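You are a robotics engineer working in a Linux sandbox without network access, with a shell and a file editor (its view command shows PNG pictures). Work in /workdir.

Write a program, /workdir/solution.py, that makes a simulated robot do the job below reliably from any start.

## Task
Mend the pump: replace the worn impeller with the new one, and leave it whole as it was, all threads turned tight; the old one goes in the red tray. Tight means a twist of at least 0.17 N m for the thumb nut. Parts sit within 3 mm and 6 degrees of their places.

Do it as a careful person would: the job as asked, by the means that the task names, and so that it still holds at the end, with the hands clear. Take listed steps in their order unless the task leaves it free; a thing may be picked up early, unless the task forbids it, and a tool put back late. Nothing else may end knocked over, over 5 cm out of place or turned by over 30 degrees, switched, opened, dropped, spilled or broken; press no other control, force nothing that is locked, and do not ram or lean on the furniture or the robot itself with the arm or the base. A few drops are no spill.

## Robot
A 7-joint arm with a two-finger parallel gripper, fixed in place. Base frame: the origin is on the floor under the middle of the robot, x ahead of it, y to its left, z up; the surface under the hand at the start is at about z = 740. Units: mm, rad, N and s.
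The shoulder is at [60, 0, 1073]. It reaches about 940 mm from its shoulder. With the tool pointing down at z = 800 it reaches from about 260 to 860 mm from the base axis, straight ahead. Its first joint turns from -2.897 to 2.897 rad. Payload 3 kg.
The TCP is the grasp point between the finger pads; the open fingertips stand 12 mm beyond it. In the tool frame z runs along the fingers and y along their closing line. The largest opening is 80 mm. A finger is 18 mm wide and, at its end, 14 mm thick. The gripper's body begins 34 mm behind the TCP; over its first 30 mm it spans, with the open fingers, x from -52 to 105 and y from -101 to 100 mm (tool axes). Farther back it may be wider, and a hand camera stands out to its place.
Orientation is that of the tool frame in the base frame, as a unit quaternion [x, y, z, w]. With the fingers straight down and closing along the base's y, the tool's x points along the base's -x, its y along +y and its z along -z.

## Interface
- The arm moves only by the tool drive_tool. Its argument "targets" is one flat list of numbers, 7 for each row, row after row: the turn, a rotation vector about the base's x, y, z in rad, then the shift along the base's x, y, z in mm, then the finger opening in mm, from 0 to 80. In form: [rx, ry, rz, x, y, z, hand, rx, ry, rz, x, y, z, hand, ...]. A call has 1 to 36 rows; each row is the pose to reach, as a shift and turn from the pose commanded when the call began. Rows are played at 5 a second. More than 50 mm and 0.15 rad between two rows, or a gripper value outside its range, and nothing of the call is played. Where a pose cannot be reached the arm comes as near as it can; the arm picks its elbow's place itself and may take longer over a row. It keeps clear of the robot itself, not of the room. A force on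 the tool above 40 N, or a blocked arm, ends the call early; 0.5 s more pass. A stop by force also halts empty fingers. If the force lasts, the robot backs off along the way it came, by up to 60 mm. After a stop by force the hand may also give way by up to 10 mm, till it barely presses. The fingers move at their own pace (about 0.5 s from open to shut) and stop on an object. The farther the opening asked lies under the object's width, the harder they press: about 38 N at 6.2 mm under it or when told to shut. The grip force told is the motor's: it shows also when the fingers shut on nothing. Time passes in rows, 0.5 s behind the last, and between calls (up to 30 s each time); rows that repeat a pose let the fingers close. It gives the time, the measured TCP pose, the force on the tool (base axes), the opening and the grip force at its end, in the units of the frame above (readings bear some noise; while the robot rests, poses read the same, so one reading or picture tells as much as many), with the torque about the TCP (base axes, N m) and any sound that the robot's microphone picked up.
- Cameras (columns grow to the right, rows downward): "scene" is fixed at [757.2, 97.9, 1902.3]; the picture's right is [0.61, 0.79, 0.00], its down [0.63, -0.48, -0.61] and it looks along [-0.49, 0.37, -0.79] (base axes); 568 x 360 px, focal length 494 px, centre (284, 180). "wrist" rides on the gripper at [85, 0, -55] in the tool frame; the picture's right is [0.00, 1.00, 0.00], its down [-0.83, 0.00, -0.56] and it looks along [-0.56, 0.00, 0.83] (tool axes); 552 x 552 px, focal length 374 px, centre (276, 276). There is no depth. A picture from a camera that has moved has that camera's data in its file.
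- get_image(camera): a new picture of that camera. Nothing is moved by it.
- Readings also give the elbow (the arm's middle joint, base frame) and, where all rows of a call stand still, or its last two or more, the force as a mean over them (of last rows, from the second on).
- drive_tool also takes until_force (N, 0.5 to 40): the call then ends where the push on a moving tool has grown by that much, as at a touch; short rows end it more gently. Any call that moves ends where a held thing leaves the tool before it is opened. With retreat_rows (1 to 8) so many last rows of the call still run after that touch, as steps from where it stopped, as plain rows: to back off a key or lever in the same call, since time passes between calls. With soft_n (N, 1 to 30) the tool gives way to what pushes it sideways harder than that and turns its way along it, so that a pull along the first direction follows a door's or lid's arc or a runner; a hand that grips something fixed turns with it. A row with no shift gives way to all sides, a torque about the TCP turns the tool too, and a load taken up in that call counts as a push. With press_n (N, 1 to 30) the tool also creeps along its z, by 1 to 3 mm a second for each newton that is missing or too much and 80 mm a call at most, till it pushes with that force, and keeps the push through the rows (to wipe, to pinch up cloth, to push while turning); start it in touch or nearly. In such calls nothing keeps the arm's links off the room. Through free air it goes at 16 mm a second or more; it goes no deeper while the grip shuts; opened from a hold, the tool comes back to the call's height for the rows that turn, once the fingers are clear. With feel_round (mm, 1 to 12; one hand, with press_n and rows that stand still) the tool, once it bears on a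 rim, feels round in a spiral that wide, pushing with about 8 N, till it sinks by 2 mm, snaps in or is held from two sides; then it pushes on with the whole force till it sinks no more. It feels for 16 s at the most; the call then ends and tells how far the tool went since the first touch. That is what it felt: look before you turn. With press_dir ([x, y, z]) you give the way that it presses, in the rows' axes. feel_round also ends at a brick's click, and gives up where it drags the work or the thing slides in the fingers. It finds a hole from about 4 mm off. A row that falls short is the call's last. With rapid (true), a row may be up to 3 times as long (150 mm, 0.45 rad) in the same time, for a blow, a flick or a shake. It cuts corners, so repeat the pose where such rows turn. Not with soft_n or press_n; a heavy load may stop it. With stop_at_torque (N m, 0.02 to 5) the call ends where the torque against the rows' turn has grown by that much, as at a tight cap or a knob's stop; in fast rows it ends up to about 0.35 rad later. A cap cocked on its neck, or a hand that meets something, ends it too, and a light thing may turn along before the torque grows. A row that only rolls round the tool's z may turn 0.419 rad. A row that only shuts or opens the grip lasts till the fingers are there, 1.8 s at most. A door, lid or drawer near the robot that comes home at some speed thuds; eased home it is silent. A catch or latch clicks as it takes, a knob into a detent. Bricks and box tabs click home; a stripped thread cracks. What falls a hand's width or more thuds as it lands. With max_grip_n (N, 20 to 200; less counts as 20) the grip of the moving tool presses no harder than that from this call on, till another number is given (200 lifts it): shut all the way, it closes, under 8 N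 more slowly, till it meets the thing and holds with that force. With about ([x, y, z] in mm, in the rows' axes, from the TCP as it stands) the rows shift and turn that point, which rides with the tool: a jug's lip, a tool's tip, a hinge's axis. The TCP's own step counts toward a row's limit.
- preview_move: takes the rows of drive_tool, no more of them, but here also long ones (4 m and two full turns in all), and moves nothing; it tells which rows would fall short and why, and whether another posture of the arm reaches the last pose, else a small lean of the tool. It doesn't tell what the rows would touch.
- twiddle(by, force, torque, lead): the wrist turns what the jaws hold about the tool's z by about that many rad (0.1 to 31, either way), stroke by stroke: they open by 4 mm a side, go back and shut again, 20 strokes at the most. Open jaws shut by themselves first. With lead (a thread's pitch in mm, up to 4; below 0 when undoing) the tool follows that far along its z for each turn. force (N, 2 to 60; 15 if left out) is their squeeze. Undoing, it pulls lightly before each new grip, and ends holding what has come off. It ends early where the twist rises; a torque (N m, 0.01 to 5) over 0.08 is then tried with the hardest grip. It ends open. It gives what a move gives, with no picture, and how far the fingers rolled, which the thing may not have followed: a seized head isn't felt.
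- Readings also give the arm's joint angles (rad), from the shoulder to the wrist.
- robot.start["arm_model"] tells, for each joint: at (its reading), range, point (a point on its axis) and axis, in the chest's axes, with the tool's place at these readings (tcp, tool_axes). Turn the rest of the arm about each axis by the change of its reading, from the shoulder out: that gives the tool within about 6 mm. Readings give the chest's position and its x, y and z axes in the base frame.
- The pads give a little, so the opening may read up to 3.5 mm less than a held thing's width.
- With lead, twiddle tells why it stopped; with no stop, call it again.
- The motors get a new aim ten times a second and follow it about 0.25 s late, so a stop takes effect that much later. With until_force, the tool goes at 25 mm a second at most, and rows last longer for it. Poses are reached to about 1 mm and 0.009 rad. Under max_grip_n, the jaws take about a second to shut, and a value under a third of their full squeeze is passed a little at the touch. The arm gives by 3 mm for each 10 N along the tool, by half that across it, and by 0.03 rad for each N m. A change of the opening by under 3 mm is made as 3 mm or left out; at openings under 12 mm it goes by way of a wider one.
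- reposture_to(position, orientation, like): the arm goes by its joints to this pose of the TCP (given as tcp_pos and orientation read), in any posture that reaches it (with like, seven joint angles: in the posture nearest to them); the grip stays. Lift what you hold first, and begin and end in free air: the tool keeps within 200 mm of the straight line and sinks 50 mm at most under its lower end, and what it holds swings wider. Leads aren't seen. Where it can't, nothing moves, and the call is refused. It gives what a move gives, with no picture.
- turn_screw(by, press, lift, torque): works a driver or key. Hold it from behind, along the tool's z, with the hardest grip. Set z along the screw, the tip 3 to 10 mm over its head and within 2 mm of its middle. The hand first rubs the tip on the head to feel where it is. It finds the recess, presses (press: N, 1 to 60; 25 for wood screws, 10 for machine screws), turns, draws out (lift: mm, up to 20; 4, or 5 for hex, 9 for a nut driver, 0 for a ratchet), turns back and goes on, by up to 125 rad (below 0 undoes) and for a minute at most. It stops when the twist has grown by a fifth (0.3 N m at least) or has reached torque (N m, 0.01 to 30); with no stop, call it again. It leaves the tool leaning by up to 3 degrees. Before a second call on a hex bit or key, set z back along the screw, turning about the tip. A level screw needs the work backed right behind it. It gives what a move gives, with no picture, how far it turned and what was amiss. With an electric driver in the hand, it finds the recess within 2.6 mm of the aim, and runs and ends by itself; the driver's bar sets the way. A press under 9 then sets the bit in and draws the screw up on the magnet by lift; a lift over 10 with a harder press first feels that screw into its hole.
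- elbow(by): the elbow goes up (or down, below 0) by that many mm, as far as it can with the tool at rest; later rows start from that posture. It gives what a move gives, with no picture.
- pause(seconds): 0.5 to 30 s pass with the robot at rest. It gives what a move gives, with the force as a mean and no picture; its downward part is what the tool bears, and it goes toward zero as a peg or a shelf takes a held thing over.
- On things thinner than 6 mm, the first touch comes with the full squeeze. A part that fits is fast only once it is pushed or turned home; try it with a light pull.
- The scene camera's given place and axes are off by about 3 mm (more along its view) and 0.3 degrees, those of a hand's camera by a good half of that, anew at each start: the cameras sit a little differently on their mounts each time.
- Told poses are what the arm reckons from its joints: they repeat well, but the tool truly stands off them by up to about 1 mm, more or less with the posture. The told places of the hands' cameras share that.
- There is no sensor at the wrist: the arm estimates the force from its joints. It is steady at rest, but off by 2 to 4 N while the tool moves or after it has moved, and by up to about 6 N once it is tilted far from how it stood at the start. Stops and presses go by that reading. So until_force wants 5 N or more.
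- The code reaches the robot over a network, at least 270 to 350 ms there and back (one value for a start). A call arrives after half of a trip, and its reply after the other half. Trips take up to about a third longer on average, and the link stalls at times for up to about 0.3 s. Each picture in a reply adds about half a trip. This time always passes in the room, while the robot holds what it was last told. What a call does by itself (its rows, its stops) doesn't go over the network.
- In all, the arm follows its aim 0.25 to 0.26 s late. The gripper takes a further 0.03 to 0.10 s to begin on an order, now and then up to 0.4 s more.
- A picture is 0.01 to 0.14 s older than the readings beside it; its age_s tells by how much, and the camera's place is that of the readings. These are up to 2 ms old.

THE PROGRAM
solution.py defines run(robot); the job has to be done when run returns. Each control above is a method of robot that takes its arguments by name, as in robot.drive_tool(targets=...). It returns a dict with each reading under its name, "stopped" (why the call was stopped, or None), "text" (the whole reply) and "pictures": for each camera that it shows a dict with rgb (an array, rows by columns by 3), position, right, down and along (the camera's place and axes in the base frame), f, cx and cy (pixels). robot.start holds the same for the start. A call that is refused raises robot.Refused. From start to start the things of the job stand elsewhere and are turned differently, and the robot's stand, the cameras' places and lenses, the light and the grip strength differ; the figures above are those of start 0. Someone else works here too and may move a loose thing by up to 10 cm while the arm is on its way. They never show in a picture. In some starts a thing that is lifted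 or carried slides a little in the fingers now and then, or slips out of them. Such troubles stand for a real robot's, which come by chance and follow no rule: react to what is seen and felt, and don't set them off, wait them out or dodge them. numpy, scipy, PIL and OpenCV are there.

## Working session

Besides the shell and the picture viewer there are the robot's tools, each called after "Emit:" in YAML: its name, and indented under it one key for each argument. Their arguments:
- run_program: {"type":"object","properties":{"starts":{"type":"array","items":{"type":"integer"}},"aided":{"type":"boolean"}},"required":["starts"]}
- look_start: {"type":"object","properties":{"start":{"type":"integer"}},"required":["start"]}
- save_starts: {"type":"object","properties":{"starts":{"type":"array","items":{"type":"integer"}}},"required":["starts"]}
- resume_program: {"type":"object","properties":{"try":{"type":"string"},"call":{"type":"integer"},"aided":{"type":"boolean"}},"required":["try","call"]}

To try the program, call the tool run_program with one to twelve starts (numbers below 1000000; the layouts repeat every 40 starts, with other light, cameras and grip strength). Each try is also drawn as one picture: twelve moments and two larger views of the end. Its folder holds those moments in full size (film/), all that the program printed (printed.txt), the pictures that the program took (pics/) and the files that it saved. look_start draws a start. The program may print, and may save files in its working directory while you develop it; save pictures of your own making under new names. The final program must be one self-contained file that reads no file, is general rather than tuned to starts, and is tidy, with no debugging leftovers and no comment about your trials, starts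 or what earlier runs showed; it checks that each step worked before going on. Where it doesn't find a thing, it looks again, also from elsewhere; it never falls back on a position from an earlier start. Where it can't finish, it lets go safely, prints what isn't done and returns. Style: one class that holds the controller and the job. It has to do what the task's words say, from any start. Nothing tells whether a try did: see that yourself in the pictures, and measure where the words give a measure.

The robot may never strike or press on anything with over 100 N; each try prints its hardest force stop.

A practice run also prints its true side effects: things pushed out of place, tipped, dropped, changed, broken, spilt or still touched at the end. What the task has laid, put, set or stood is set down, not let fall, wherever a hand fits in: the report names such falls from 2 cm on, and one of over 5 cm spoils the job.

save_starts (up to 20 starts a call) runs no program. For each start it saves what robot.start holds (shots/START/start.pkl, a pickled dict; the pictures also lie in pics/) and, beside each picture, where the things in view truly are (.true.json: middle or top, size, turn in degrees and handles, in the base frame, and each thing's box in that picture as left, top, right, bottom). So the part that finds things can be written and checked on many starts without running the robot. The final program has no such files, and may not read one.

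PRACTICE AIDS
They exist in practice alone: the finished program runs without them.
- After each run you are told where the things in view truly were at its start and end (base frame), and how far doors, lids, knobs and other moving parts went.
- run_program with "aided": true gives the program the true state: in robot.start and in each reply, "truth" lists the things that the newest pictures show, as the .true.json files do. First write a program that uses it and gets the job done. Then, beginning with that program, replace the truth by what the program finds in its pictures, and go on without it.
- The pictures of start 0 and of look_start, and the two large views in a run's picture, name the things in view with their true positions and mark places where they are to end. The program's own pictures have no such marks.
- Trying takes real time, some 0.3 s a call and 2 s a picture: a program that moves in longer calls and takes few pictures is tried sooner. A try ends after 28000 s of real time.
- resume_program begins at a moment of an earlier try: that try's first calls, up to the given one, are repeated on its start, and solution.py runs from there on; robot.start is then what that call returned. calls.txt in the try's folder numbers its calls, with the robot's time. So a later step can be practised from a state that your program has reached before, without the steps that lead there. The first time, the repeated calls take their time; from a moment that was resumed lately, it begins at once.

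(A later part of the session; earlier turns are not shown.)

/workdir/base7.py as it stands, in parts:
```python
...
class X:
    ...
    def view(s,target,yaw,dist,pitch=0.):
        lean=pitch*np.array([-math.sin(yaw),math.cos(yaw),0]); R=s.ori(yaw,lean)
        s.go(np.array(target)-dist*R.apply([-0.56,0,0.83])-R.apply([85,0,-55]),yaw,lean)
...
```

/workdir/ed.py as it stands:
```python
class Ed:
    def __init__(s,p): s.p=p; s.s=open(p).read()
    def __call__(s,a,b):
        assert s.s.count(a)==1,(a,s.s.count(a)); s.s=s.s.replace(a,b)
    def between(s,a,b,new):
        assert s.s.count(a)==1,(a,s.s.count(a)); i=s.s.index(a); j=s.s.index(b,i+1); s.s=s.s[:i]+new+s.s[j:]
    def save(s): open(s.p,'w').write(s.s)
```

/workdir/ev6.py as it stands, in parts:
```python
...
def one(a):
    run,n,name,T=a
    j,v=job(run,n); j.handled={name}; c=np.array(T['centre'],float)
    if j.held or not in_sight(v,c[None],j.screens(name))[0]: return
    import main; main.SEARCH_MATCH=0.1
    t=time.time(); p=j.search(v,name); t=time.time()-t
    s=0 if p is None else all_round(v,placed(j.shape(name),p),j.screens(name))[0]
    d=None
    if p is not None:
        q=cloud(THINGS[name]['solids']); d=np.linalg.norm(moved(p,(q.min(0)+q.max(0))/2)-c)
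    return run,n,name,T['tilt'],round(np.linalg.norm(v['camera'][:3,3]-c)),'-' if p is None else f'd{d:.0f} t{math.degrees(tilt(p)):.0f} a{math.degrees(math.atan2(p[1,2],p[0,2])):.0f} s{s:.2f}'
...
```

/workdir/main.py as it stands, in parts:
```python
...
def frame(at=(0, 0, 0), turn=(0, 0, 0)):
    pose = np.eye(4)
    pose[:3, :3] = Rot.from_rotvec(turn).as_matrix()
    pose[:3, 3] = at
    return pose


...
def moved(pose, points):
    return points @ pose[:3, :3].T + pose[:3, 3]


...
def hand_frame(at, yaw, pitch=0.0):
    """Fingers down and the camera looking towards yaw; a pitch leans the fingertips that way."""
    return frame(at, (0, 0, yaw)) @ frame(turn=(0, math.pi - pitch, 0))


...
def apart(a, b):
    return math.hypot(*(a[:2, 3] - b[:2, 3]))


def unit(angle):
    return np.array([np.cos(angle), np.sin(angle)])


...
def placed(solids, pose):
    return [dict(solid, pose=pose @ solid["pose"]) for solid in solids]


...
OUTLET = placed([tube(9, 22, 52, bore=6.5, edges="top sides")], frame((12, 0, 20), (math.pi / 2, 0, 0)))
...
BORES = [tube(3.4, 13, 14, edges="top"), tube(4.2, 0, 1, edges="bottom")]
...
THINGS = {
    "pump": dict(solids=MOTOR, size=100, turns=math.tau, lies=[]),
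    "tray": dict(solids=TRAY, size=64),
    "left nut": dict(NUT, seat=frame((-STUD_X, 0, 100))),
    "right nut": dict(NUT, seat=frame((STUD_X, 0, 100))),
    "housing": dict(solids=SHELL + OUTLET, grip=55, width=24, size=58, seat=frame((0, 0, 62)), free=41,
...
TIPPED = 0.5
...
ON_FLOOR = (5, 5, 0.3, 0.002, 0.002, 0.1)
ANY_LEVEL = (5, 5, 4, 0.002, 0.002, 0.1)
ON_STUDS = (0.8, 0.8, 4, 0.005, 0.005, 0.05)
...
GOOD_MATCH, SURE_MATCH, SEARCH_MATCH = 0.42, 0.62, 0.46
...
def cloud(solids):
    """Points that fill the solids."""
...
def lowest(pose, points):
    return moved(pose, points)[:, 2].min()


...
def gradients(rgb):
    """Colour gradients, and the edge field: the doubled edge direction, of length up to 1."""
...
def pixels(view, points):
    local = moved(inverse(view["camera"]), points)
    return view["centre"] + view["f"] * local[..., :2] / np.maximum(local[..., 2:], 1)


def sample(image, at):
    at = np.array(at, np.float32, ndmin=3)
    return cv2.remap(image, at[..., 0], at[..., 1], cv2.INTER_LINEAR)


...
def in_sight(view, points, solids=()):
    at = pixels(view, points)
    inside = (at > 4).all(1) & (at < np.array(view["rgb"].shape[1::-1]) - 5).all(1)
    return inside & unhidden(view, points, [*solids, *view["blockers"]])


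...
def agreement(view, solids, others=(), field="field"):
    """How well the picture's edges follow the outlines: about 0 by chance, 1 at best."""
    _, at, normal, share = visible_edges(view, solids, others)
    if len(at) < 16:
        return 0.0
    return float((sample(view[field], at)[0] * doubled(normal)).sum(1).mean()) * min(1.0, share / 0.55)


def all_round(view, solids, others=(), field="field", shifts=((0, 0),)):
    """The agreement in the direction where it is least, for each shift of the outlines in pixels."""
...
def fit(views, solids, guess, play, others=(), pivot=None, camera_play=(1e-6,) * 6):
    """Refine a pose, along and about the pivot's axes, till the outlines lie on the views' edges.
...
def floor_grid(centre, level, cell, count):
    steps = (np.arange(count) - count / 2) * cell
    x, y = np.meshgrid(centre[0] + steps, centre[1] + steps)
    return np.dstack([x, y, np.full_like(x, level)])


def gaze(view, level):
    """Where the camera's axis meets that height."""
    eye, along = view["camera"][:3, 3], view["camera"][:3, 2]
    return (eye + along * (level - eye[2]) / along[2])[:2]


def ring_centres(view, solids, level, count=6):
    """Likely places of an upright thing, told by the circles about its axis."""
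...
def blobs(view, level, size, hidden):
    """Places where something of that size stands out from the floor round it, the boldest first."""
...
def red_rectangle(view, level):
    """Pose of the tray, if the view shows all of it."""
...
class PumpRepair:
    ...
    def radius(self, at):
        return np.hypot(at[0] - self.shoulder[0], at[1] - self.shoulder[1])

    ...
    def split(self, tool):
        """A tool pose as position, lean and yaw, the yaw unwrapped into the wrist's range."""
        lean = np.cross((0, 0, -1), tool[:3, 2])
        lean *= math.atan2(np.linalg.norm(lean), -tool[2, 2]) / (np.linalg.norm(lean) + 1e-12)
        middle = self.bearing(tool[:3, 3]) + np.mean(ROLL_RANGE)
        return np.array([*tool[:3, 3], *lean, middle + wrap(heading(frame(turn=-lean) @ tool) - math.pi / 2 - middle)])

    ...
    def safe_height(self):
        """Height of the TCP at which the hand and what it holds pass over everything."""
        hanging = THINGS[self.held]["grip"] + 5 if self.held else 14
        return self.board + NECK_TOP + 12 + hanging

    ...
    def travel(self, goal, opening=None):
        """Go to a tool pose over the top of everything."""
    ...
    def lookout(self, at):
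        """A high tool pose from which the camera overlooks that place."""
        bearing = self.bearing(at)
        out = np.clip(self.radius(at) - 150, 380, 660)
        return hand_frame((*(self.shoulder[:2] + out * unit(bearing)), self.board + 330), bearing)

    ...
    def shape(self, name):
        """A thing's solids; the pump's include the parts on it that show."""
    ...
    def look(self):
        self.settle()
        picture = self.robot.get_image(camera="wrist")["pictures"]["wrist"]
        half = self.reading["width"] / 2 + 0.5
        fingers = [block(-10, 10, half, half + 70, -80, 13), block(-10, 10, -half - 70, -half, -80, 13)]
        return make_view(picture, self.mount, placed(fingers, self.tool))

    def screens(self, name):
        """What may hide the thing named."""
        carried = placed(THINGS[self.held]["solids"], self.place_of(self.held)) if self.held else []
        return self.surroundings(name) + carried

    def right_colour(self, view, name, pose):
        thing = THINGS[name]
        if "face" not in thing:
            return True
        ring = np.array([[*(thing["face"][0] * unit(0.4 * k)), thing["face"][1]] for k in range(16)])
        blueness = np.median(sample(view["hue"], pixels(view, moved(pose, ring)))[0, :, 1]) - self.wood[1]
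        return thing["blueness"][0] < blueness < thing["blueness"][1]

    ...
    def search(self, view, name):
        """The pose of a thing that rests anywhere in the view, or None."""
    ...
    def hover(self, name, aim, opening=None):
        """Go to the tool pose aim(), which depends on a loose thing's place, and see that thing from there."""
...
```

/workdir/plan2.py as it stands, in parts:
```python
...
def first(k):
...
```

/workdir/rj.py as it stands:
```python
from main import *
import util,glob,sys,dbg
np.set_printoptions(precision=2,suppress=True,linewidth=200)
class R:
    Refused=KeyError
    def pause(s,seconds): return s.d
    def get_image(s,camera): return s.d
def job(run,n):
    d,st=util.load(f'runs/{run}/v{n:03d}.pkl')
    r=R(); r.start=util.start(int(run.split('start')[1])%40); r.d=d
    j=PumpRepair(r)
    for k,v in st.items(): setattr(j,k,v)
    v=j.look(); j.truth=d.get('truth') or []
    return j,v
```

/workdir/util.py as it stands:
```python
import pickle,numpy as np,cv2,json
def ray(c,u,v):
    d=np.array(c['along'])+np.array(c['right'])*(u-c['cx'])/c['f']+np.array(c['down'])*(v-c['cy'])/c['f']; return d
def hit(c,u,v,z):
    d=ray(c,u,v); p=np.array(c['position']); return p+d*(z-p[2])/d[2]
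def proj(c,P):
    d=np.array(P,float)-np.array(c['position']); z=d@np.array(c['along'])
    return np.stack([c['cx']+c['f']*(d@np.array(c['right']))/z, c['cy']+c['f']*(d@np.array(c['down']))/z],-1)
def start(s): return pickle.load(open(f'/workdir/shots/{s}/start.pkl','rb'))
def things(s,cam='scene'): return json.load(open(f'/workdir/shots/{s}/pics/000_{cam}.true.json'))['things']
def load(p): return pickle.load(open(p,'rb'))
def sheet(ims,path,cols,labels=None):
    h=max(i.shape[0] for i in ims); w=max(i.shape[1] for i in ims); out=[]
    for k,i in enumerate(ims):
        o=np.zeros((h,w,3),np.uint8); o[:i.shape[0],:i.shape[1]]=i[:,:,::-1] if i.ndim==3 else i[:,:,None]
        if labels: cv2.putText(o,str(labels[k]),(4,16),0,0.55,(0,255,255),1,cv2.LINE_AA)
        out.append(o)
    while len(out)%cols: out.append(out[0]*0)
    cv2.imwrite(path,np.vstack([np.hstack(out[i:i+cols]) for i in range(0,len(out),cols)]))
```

```bash
cd /workdir; cat > ev8.py <<'EOF'
from rj import *
import pickle,multiprocessing as mp,re
def blobs2(view, level, size, hidden,k):
    grid = floor_grid(gaze(view, level), level + size / 2, 2, 350)
    field = gradients(sample(view["rgb"], pixels(view, grid)))[2]
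    seen = in_sight(view, grid.reshape(-1, 3), hidden).reshape(grid.shape[:2])
    field *= cv2.erode(seen.astype(np.uint8), np.ones((7, 7)))[..., None]
    spread = cv2.GaussianBlur(np.dstack([field, np.linalg.norm(field, axis=2)]), (0, 0), size *k)
    busy = spread[..., 2] - np.linalg.norm(spread[..., :2], axis=2)
    peaks = (busy == cv2.dilate(busy, np.ones((size, size)))) & (busy > 0.02)
    return grid[peaks][np.argsort(-busy[peaks])]
def one(g):
    run,name,ns,P=g; th=THINGS[name]; q=cloud(th['solids']); c=moved(P,q.mean(0)); out=f'{run[4:]:8} {name:14}'
    for n in ns:
        j,v=job(run,n); j.handled={name}
        out+=' |'
        for kk in (0.25,0.35):
            B=[b for b in blobs2(v,j.board,th['size'],j.screens(name),kk) if j.radius(b)<880]
            d=[np.linalg.norm(pixels(v,b)-pixels(v,c))*np.linalg.norm(v['camera'][:3,3]-c)/v['f'] for b in B]; k=int(np.argmin(d)) if d else -1
            out+=f' #{k} {d[k] if d else -1:2.0f}'
        h=np.median(sample(v['hue'],pixels(v,moved(P,q)))[0,:,1])-j.wood[1]; out+=f' b{h:.2f}'
    return out
if __name__=='__main__':
    G=[g for g in pickle.load(open('tmp/gt.pkl','rb')) if re.search(sys.argv[1],g[1])]
    with mp.Pool(2) as p: print('\n'.join(p.map(one,sorted(G,key=lambda g:g[1]),1)))
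EOF
OMP_NUM_THREADS=1 timeout 570 python ev8.py .
```

```text
start2   housing        | #0 24 #0 13 b0.09 | #0  5 #0  5 b0.09 | #0 15 #0 10 b0.09 | #0 12 #0  9 b0.09 | #0 10 #0  7 b0.09 | #0 11 #0  7 b0.09 | #0 14 #0  8 b0.08
start13  housing        | #0 19 #0 10 b0.08 | #0 19 #0  6 b0.08 | #0 20 #0  5 b0.08 | #0  6 #0  8 b0.08 | #0 20 #0 13 b0.08 | #0 20 #0 15 b0.08
start12  housing        | #0 19 #0  4 b0.08 | #0 11 #0  8 b0.09 | #0 14 #0 17 b0.09 | #0 17 #0 18 b0.09 | #0  6 #0 13 b0.09 | #0  6 #0  6 b0.09 | #0  7 #0 11 b0.09
start6   housing        | #0 40 #0 37 b0.09 | #0  8 #0  7 b0.09 | #0  6 #0  5 b0.09 | #0 17 #0 12 b0.09 | #0 23 #0 17 b0.09 | #0 26 #0 19 b0.09 | #0 11 #0  7 b0.09
start2   left nut       | #0  5 #0  5 b-0.54 | #0  5 #0  5 b-0.65 | #0  2 #0  4 b-0.70 | #0  3 #0  4 b-0.67 | #0  4 #0  4 b-0.71 | #0  2 #0  2 b-0.75 | #0  4 #0  2 b-0.76
start12  left nut       | #0  7 #0  7 b-0.31 | #0  8 #0  8 b-0.58 | #0  7 #0  6 b-0.77 | #0  9 #0  9 b-0.72 | #1  8 #0  8 b-0.75 | #0  6 #0  6 b-0.87 | #0 13 #0  8 b-0.84
start6   left nut       | #1 12 #0 14 b-0.50 | #0  4 #0  6 b-0.61 | #0  2 #0  7 b-0.52 | #0  3 #0  3 b-0.59 | #0 10 #0 10 b-0.58 | #0 11 #0 11 b-0.77 | #1 10 #1  9 b-0.74
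start2   new impeller   | #0 13 #0  9 b0.15 | #0 13 #1 13 b0.14 | #0 12 #0 12 b0.15 | #1  9 #0 14 b0.15 | #1 11 #0  7 b0.15 | #0  9 #0 12 b0.14 | #0  9 #0 12 b0.15
start13  new impeller   | #0  7 #0  5 b0.16 | #0 10 #0  7 b0.16 | #0 10 #0  8 b0.16 | #1 13 #0 10 b0.16 | #0 10 #0  8 b0.16 | #0 26 #0 13 b0.16 | #0 22 #0 15 b0.16
start12  new impeller   | #0  6 #0  6 b0.16 | #0 13 #0  9 b0.15 | #0 11 #0 13 b0.15 | #0  6 #0  5 b0.16 | #0  4 #0  4 b0.16 | #0 14 #0 18 b0.13 | #0 14 #0 20 b0.13
start6   new impeller   | #0 11 #0 10 b0.15 | #0 11 #0 15 b0.14 | #0 12 #0  9 b0.15 | #0 11 #0 11 b0.16 | #0 12 #0 10 b0.16 | #0 14 #0 16 b0.14 | #0 13 #0 15 b0.14
start2   right nut      | #0  4 #0  8 b-0.60 | #0  6 #0 10 b-0.62 | #0  3 #0  3 b-0.69 | #0  7 #1  8 b-0.68 | #0  6 #0  5 b-0.69 | #0  4 #0  4 b-0.75 | #0  5 #1  4 b-0.75
start13  right nut      | #3 11 #0 14 b-0.39 | #1  7 #2  9 b-0.34 | #1 13 #1 13 b-0.40 | #1 12 #1 12 b-0.42 | #1  7 #0  9 b-0.48 | #1  8 #0  9 b-0.57 | #0  5 #0  6 b-0.70
start12  right nut      | #0  8 #0 12 b-0.32 | #0  6 #0  5 b-0.63 | #1  9 #1  9 b-0.48 | #0  4 #0  5 b-0.46 | #0  2 #0  5 b-0.59 | #0  5 #0  7 b-0.71 | #0  7 #1  9 b-0.83
start6   right nut      | #0  5 #0  4 b-0.63 | #0  5 #0  6 b-0.67 | #0  6 #0  6 b-0.69 | #0  4 #0  1 b-0.71 | #0  5 #0  2 b-0.71 | #0  5 #0  1 b-0.75 | #0  5 #0  2 b-0.75
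start8   right nut      | #0 10 #0 12 b-0.49 | #1 10 #0 16 b-0.57 | #0 11 #0  8 b-0.50
start2   worn impeller  | #0 14 #0 16 b-0.16 | #0 13 #0 17 b-0.18 | #0 12 #0 13 b-0.20 | #0  9 #0 11 b-0.21 | #0 10 #0 11 b-0.20 | #0 13 #1 13 b-0.21 | #0  7 #0  9 b-0.21
start13  worn impeller  | #2 13 #1 15 b-0.17 | #0 14 #0 18 b-0.14 | #1 16 #0 15 b-0.18 | #1 12 #0 20 b-0.18 | #1 13 #1 15 b-0.17 | #0  7 #0  9 b-0.14 | #0 13 #0 10 b-0.16
start12  worn impeller  | #0 15 #0 15 b-0.17 | #1 13 #0 13 b-0.19 | #0 10 #0 13 b-0.21 | #1 14 #0  9 b-0.22 | #0 14 #0 18 b-0.19 | #0 12 #0 14 b-0.17 | #0 14 #0 16 b-0.17
start6   worn impeller  | #0 15 #0 13 b-0.16 | #1 15 #1 15 b-0.20 | #0 11 #0 14 b-0.17 | #0  9 #0 12 b-0.15 | #0 13 #0 13 b-0.16 | #0 10 #0  3 b-0.14 | #0 13 #0  4 b-0.15
```

```bash
cd /workdir; cat > p5.py <<'EOF'
from ed import Ed
r=Ed('main.py')
r('lies=[(114, 45), (180, 0)]','lies=[(118, 45), (180, 0)]')
r.between('def blobs(view','def red_rectangle','''def clutter(view, level, size, hidden):
    """Places where edges of all directions crowd within that size, the most crowded first."""
    grid = floor_grid(gaze(view, level), level + size / 2, 2, 350)
    seen = in_sight(view, grid.reshape(-1, 3), hidden).reshape(grid.shape[:2]).astype(np.uint8)
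    field = gradients(sample(view["rgb"], pixels(view, grid)))[2] * cv2.erode(seen, np.ones((7, 7)))[..., None]
    spread = cv2.GaussianBlur(np.dstack([field, np.linalg.norm(field, axis=2)]), (0, 0), 0.35 * size)
    crowd = spread[..., 2] - np.linalg.norm(spread[..., :2], axis=2)
    peaks = (crowd == cv2.dilate(crowd, np.ones((size, size)))) & (crowd > 0.02)
    return grid[peaks][np.argsort(-crowd[peaks])]


def lying_poses(view, thing, centre, level):
    """Poses in which a tipped part may lie near a place, each with its agreement."""
    points, eye = cloud(thing["solids"]), view["camera"][:3, 3]
    steps = floor_grid((0, 0), 0, 0.9 + thing["size"] / 60, 40).reshape(-1, 3)
    for tipped, side in np.radians(thing["lies"]):
        rest = frame(turn=(0, tipped, 0)) @ frame(turn=(0, 0, -side))
        middle = moved(rest, points).mean(0)
        at = eye + (centre - eye) * (level + middle[2] - lowest(rest, points) - eye[2]) / (centre[2] - eye[2])
        shifts = pixels(view, at + steps) - pixels(view, at)
        poses = [frame(at, (0, 0, yaw)) @ frame(-middle) @ rest for yaw in np.arange(40) * math.pi / 20]
        scores = np.array([all_round(view, placed(thing["solids"], pose), (), "wide", shifts) for pose in poses])
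        best = scores.max(1)
        peaks = np.flatnonzero((best >= np.roll(best, 1)) & (best > np.roll(best, -1)))
        for i in peaks[np.argsort(-best[peaks])[:3]]:
            yield best[i], frame(steps[scores[i].argmax()]) @ poses[i]


''')
r.between('    def right_colour(','    def hover(','''    def right_colour(self, view, name, pose):
        if "blueness" not in THINGS[name]:
            return True
        points, (low, high) = moved(pose, cloud(THINGS[name]["solids"])), THINGS[name]["blueness"]
        points = points[in_sight(view, points, self.screens(name))]
        return len(points) and low < np.median(sample(view["hue"], pixels(view, points))[0, :, 1]) - self.wood[1] < high

    def match(self, views, name, guess, play):
        """The thing's pose near a guess and how well it agrees; (None, 0) if it isn't there."""
        thing, solids, screens, least = THINGS[name], self.shape(name), self.screens(name), GOOD_MATCH
        if abs(guess[2, 2]) < math.cos(TIPPED):
            play, least = (*play[:3], 0.1, 0.1, 0.1), GOOD_MATCH - 0.1
        pose, score, _ = fit(views, solids, guess, play, screens)
        if "twin" in thing and score > least / 2:
            def merit(result):
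                tell, body = placed(thing["tell"], result[0]), placed(solids, result[0])
                return 2 * result[1] + np.mean([agreement(view, tell, body) for view in views])
            pose, score = max((pose, score), fit(views, solids, pose @ thing["twin"], play, screens)[:2], key=merit)
        seen = score > least and (play is ON_STUDS or self.right_colour(views[-1], name, pose))
        return (pose, score) if seen else (None, 0)

    def hints(self, view, name):
        """Places in reach where a part may lie if it has tipped over."""
        places = clutter(view, self.board, THINGS[name]["size"], self.screens(name)) if name in self.handled else []
        return [at for at in places if self.radius(at) < 880][:3]

    def guesses(self, view, name):
        """Poses in which the view may show a thing, the upright ones first."""
        thing, solids = THINGS[name], self.shape(name)
        for centre in ring_centres(view, solids, self.board):
            turned = [frame(centre, (0, 0, yaw)) for yaw in np.arange(0, thing["turns"] + 0.01, 0.09)]
            yield max(turned, key=lambda pose: agreement(view, placed(solids, pose), field="wide"))
        lying = [result for at in self.hints(view, name) for result in lying_poses(view, thing, at, self.board)]
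        yield from (pose for _, pose in sorted(lying, key=lambda result: -result[0])[:8])

    def search(self, view, name, best=None):
        """The pose of a thing that rests anywhere in the view, if one suits better than the best so far."""
        def merit(pose):
            return all_round(view, placed(self.shape(name), pose), self.screens(name))[0]

        points = cloud(THINGS[name]["solids"])
        others = [pose for other, pose in self.loose.items() if other not in (name, "tray")]
        to_beat = SEARCH_MATCH if best is None else max(SEARCH_MATCH, merit(best))
        for guess in self.guesses(view, name):
            pose = self.match([view], name, guess, ANY_LEVEL)[0]
            if (pose is not None and abs(lowest(pose, points) - self.board) < 15 and self.radius(pose[:2, 3]) < 900
                    and all(apart(pose, other) > 15 for other in others) and merit(pose) > to_beat):
                best, to_beat = pose, merit(pose)
                if to_beat > SURE_MATCH:
                    break
        return best

    def spot(self, view, name, afresh=False):
        """Note where a loose thing is, if the view shows it."""
        if name == "tray":
            pose = red_rectangle(view, self.board)
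        else:
            known = name in self.loose and not afresh
            pose, score = self.match([view], name, self.loose[name], ON_FLOOR) if known else (None, 0)
            if pose is None or (name in self.handled and score < SURE_MATCH):
                pose = self.search(view, name, pose)
        if pose is not None:
            self.loose[name] = pose
        return pose is not None

    def hunt(self, name, around):
        """Look for a loose thing from high up, ever farther from a place, and more closely at what might be it."""
        bearing, radius = self.bearing(around), self.radius(around)
        for turn, out in ((0, 0), (-0.35, 0), (0.35, 0), (0, -170), (0, 130), (-0.7, 0), (0.7, 0), (-1.1, 0), (1.1, 0)):
            if not -1.2 < bearing + turn < 2.0:
                continue
            self.travel(self.lookout(self.shoulder[:2] + (radius + out) * unit(bearing + turn)))
            view = self.look()
            if self.spot(view, name, afresh=True):
                return
            for at in self.hints(view, name):
                over = self.shoulder[:2] + np.clip(self.radius(at), 380, 770) * unit(self.bearing(at))
                for roll in (0.3, 2.3, -1.5):
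                    self.travel(hand_frame((*over, self.safe_height() + 10), self.bearing(at) + roll))
                    if self.spot(self.look(), name, afresh=True):
                        return
        raise RuntimeError(f"the {name} is nowhere to be seen")

''')
r('''# face: a ring (radius, height) on which its blueness, counted from that of the board, lies within bounds;
''','''# blueness: bounds of its colour, counted from that of the board;
''')
r(''' tell=BORES, face=(8, 14),
           blueness=(-3, -0.3),''',''' tell=BORES,
           blueness=(-3, -0.25),''')
r(' free=18, face=(12, 2),\n            ',' free=18,')
r(' tell=OUTLET, face=(20, 38), blueness',' tell=OUTLET, blueness')
r('size=100, turns=math.tau, lies=[])','size=100, turns=math.tau)')
r.save()
r=Ed('devtail.py')
r("def search(s, view, name):\n        s.depth = 1; pose = super().search(view, name)","def search(s, view, name, best=None):\n        s.depth = 1; pose = super().search(view, name, best)")
r.save()
EOF
python p5.py; sed -i 's/import main; main.SEARCH_MATCH=0.1/import main; main.SEARCH_MATCH=0.3/; s/ s{s:.2f}'"'"'/ s{s:.2f} {t:.0f}s'"'"'/' ev6.py; OMP_NUM_THREADS=1 timeout 570 python ev6.py .
```

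```text
033_start2 worn impeller 119 @ 3: [442] d4 t118 a89 s0.42 2s | [273] - | [201] d3 t122 a164 s0.49 3s | [202] d3 t122 a163 s0.45 2s | [200] d4 t122 a164 s0.45 2s | [124] d3 t120 a165 s0.48 3s | [123] d2 t121 a161 s0.51 3s | 
033_start2 new impeller 110 @ 13: [440] d4 t115 a163 s0.34 3s | [274] d3 t113 a165 s0.60 3s | [198] d3 t112 a166 s0.58 3s | [194] d3 t112 a167 s0.59 3s | [197] d3 t112 a167 s0.59 3s | [130] d2 t113 a167 s0.63 3s | [122] d2 t113 a167 s0.62 3s | 
033_start2 left nut 180 @ 23: [440] d2 t180 a-95 s0.69 0s | [268] d1 t180 a-140 s0.69 0s | [213] d3 t180 a-43 s0.59 3s | [200] d2 t180 a-97 s0.60 3s | [201] d1 t180 a-63 s0.65 0s | [132] d3 t180 a-43 s0.66 0s | [132] d3 t180 a-47 s0.63 0s | 
033_start2 right nut 180 @ 33: [438] d2 t180 a-103 s0.70 0s | [263] d3 t0 a-141 s0.80 0s | [210] d2 t180 a-14 s0.67 0s | [200] d2 t180 a-110 s0.68 0s | [211] d2 t180 a173 s0.69 0s | [129] d2 t180 a-105 s0.63 0s | [134] d2 t180 a-92 s0.63 0s | 
033_start2 housing 90 @ 43: [459] d2 t95 a165 s0.45 16s | [280] d2 t90 a165 s0.55 7s | [212] d2 t88 a164 s0.50 12s | [210] d2 t90 a165 s0.57 12s | [209] d2 t90 a165 s0.55 12s | [133] d2 t90 a165 s0.56 7s | [137] - | 
034_start13 worn impeller 114 @ 3: [440] d10 t116 a68 s0.43 3s | [279] - | [211] d1 t115 a73 s0.64 2s | [208] d1 t115 a73 s0.61 3s | [220] d11 t120 a-177 s0.32 3s | [140] d12 t121 a-179 s0.36 3s | [139] - | 
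034_start13 new impeller 119 @ 13: [454] d11 t119 a-177 s0.48 3s | [267] d5 t120 a-175 s0.60 3s | [204] d4 t120 a-176 s0.58 3s | [218] d5 t119 a-175 s0.52 3s | [208] d2 t120 a-176 s0.61 3s | [143] d2 t122 a-176 s0.60 2s | [136] d1 t122 a-178 s0.57 2s | 
034_start13 right nut 90 @ 26: [437] d11 t86 a-73 s0.33 3s | [280] d9 t87 a125 s0.42 3s | [213] d4 t91 a122 s0.46 3s | [218] d193 t0 a-33 s0.30 3s | [204] d3 t91 a122 s0.55 3s | [139] d1 t91 a122 s0.75 2s | [138] d2 t91 a123 s0.69 2s | 
034_start13 housing 90 @ 36: [450] d1 t90 a134 s0.37 17s | [214] d1 t90 a134 s0.62 12s | [211] d1 t90 a134 s0.60 12s | [211] d1 t90 a134 s0.73 7s | [142] d1 t90 a134 s0.72 6s | [144] d1 t90 a134 s0.71 6s | 
035_start12 worn impeller 119 @ 3: [439] d2 t120 a-170 s0.40 3s | [259] d1 t121 a-165 s0.48 3s | [202] d1 t123 a-166 s0.49 3s | [199] d1 t123 a-166 s0.53 3s | [202] - | [131] - | [131] - | 
035_start12 new impeller 119 @ 13: [434] d1 t118 a-76 s0.44 3s | [283] d2 t121 a-77 s0.41 3s | [207] d1 t120 a-77 s0.55 3s | [212] d3 t122 a-76 s0.45 3s | [213] d2 t121 a-76 s0.45 3s | [131] d1 t121 a-74 s0.47 3s | [133] - | 
035_start12 left nut 90 @ 23: [446] - | [272] d1 t89 a-165 s0.70 2s | [211] d1 t89 a-165 s0.79 2s | [202] d1 t89 a-165 s0.72 2s | [215] d1 t90 a-166 s0.44 3s | [136] d1 t88 a-165 s0.63 2s | [129] d1 t89 a-165 s0.57 3s | 
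035_start12 right nut 90 @ 33: [445] d1 t91 a154 s0.38 3s | [269] d1 t90 a164 s0.50 3s | [206] d2 t90 a165 s0.44 3s | [205] d2 t84 a167 s0.51 3s | [204] d1 t90 a164 s0.50 3s | [127] d1 t90 a165 s0.58 3s | [130] d1 t89 a165 s0.67 2s | 
035_start12 housing 90 @ 43: [440] d1 t90 a-123 s0.49 12s | [274] d1 t90 a-123 s0.62 17s | [222] d1 t90 a-123 s0.49 7s | [224] d1 t90 a-123 s0.48 7s | [211] d2 t90 a-123 s0.36 7s | [137] d2 t91 a-124 s0.43 6s | [140] d2 t91 a-125 s0.39 6s | 
036_start6 worn impeller 119 @ 3: [435] - | [275] d2 t121 a109 s0.49 2s | [210] - | [211] - | [204] - | [134] d2 t118 a108 s0.49 3s | [130] d2 t119 a108 s0.50 2s | 
036_start6 new impeller 119 @ 13: [448] d2 t121 a57 s0.59 3s | [278] d2 t122 a59 s0.69 2s | [206] d1 t121 a58 s0.54 3s | [208] d2 t121 a58 s0.40 3s | [207] d5 t118 a58 s0.42 3s | [135] d3 t122 a62 s0.61 3s | [135] d2 t120 a60 s0.60 3s | 
036_start6 left nut 90 @ 23: [427] d4 t88 a-130 s0.31 3s | [272] d1 t90 a70 s0.44 3s | [203] d153 t0 a115 s0.40 2s | [205] d1 t90 a71 s0.49 2s | [195] d1 t90 a71 s0.50 3s | [127] d2 t90 a71 s0.70 2s | [134] d2 t91 a71 s0.67 2s | 
036_start6 right nut 0 @ 33: [452] d2 t0 a-16 s0.71 0s | [277] d3 t0 a120 s0.65 0s | [205] d4 t0 a129 s0.65 0s | [211] d3 t0 a134 s0.65 0s | [203] d5 t0 a-57 s0.62 0s | [136] d5 t0 a-78 s0.67 0s | [136] d5 t0 a-111 s0.65 2s | 
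036_start6 housing 136 @ 43: [482] - | [306] d3 t137 a-88 s0.67 16s | [234] d3 t136 a-88 s0.62 11s | [242] d2 t136 a-88 s0.60 11s | [252] - | [162] - | [160] - | 
031_start8 right nut 90 @ 4: [441] d2 t91 a20 s0.36 3s | [487] d177 t0 a-50 s0.35 3s | [403] d2 t90 a21 s0.38 3s | 
```

```bash
cd /workdir; cat > ev9.py <<'EOF'
from rj import *
import multiprocessing as mp,random
def one(f):
    run=f.split('/')[1]; n=int(f[-7:-4]); d,st=util.load(f)
    if st['wood'] is None: return []
    j,v=job(run,n); out=[]
    for name,p in j.loose.items():
        if name in('pump','tray'): continue
        p,s,_=fit([v],THINGS[name]['solids'],p,ON_FLOOR,j.screens(name))
        if s<0.55: continue
        q=moved(p,cloud(THINGS[name]['solids'])); q=q[in_sight(v,q,j.screens(name))]
        out.append((run,name.replace('left ','').replace('right ',''),np.median(sample(v['hue'],pixels(v,q))[0,:,1])-j.wood[1],n))
    return out
if __name__=='__main__':
    fs=sorted(glob.glob('runs/02[45]_*/v*.pkl'))
    with mp.Pool(2) as p: R=[y for x in p.map(one,fs,8) for y in x]
    for run in sorted({r[0] for r in R}):
        print(f'{run:12}',*[f"{n[:4]} {min(x):.2f}..{max(x):.2f}" for n in ('nut','worn impeller','new impeller','housing') for x in [[r[2] for r in R if r[:2]==(run,n)]] if x],sep=' | ')
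EOF
OMP_NUM_THREADS=1 timeout 570 python ev9.py
```

```text
024_start0   | nut -0.79..-0.68 | worn -0.11..-0.11 | new  0.13..0.16 | hous 0.07..0.09
024_start10  | nut -0.76..-0.61 | worn -0.14..-0.09 | new  0.13..0.14 | hous 0.07..0.07
024_start13  | nut -0.79..-0.57 | new  0.12..0.15
024_start14  | nut -0.75..-0.67 | worn -0.10..-0.10 | new  0.13..0.16 | hous 0.08..0.08
024_start15  | nut -0.77..-0.70 | worn -0.10..-0.03 | new  0.15..0.16 | hous 0.06..0.09
024_start22  | nut -0.77..-0.61 | worn -0.12..-0.12 | new  0.11..0.14 | hous 0.05..0.07
024_start3   | nut -0.74..-0.64 | worn -0.10..-0.07 | new  0.12..0.14 | hous 0.06..0.07
024_start39  | nut -0.76..-0.39 | worn -0.11..-0.10 | new  0.12..0.17 | hous 0.08..0.09
024_start7   | nut -0.79..-0.50 | worn -0.09..-0.08 | new  0.13..0.18 | hous 0.08..0.09
024_start8   | nut -0.77..-0.70 | worn -0.11..-0.11 | new  0.12..0.16 | hous 0.06..0.08
025_start1   | nut -0.79..-0.64 | worn -0.11..-0.10 | new  0.12..0.15 | hous 0.07..0.08
025_start11  | nut -0.80..-0.53 | worn -0.11..-0.06 | new  0.12..0.17 | hous 0.08..0.09
025_start12  | nut -0.83..-0.68 | worn -0.11..-0.09 | new  0.13..0.17 | hous 0.09..0.09
025_start13  | nut -0.77..-0.68 | worn -0.12..-0.12 | new  0.09..0.16 | hous 0.07..0.08
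025_start2   | nut -0.78..-0.01 | worn -0.12..-0.10 | new  0.13..0.17 | hous 0.08..0.08
025_start22  | nut -0.81..-0.68 | worn -0.12..-0.09 | new  0.11..0.15 | hous 0.06..0.07
025_start4   | nut -0.80..-0.01 | worn -0.12..-0.10 | new  0.12..0.17 | hous 0.08..0.09
025_start5   | nut -0.77..-0.59 | worn -0.12..-0.09 | new  0.13..0.16 | hous 0.07..0.08
025_start6   | nut -0.78..-0.65 | worn -0.10..-0.09 | new  0.13..0.16 | hous 0.08..0.09
025_start7   | nut -0.79..-0.56 | worn -0.09..-0.08 | new  0.13..0.18 | hous 0.09..0.09
025_start8   | nut -0.89..-0.68 | worn -0.10..-0.10 | new  0.12..0.16 | hous 0.07..0.08
025_start9   | nut -0.75..-0.72 | new  0.14..0.16 | hous 0.09..0.09
```

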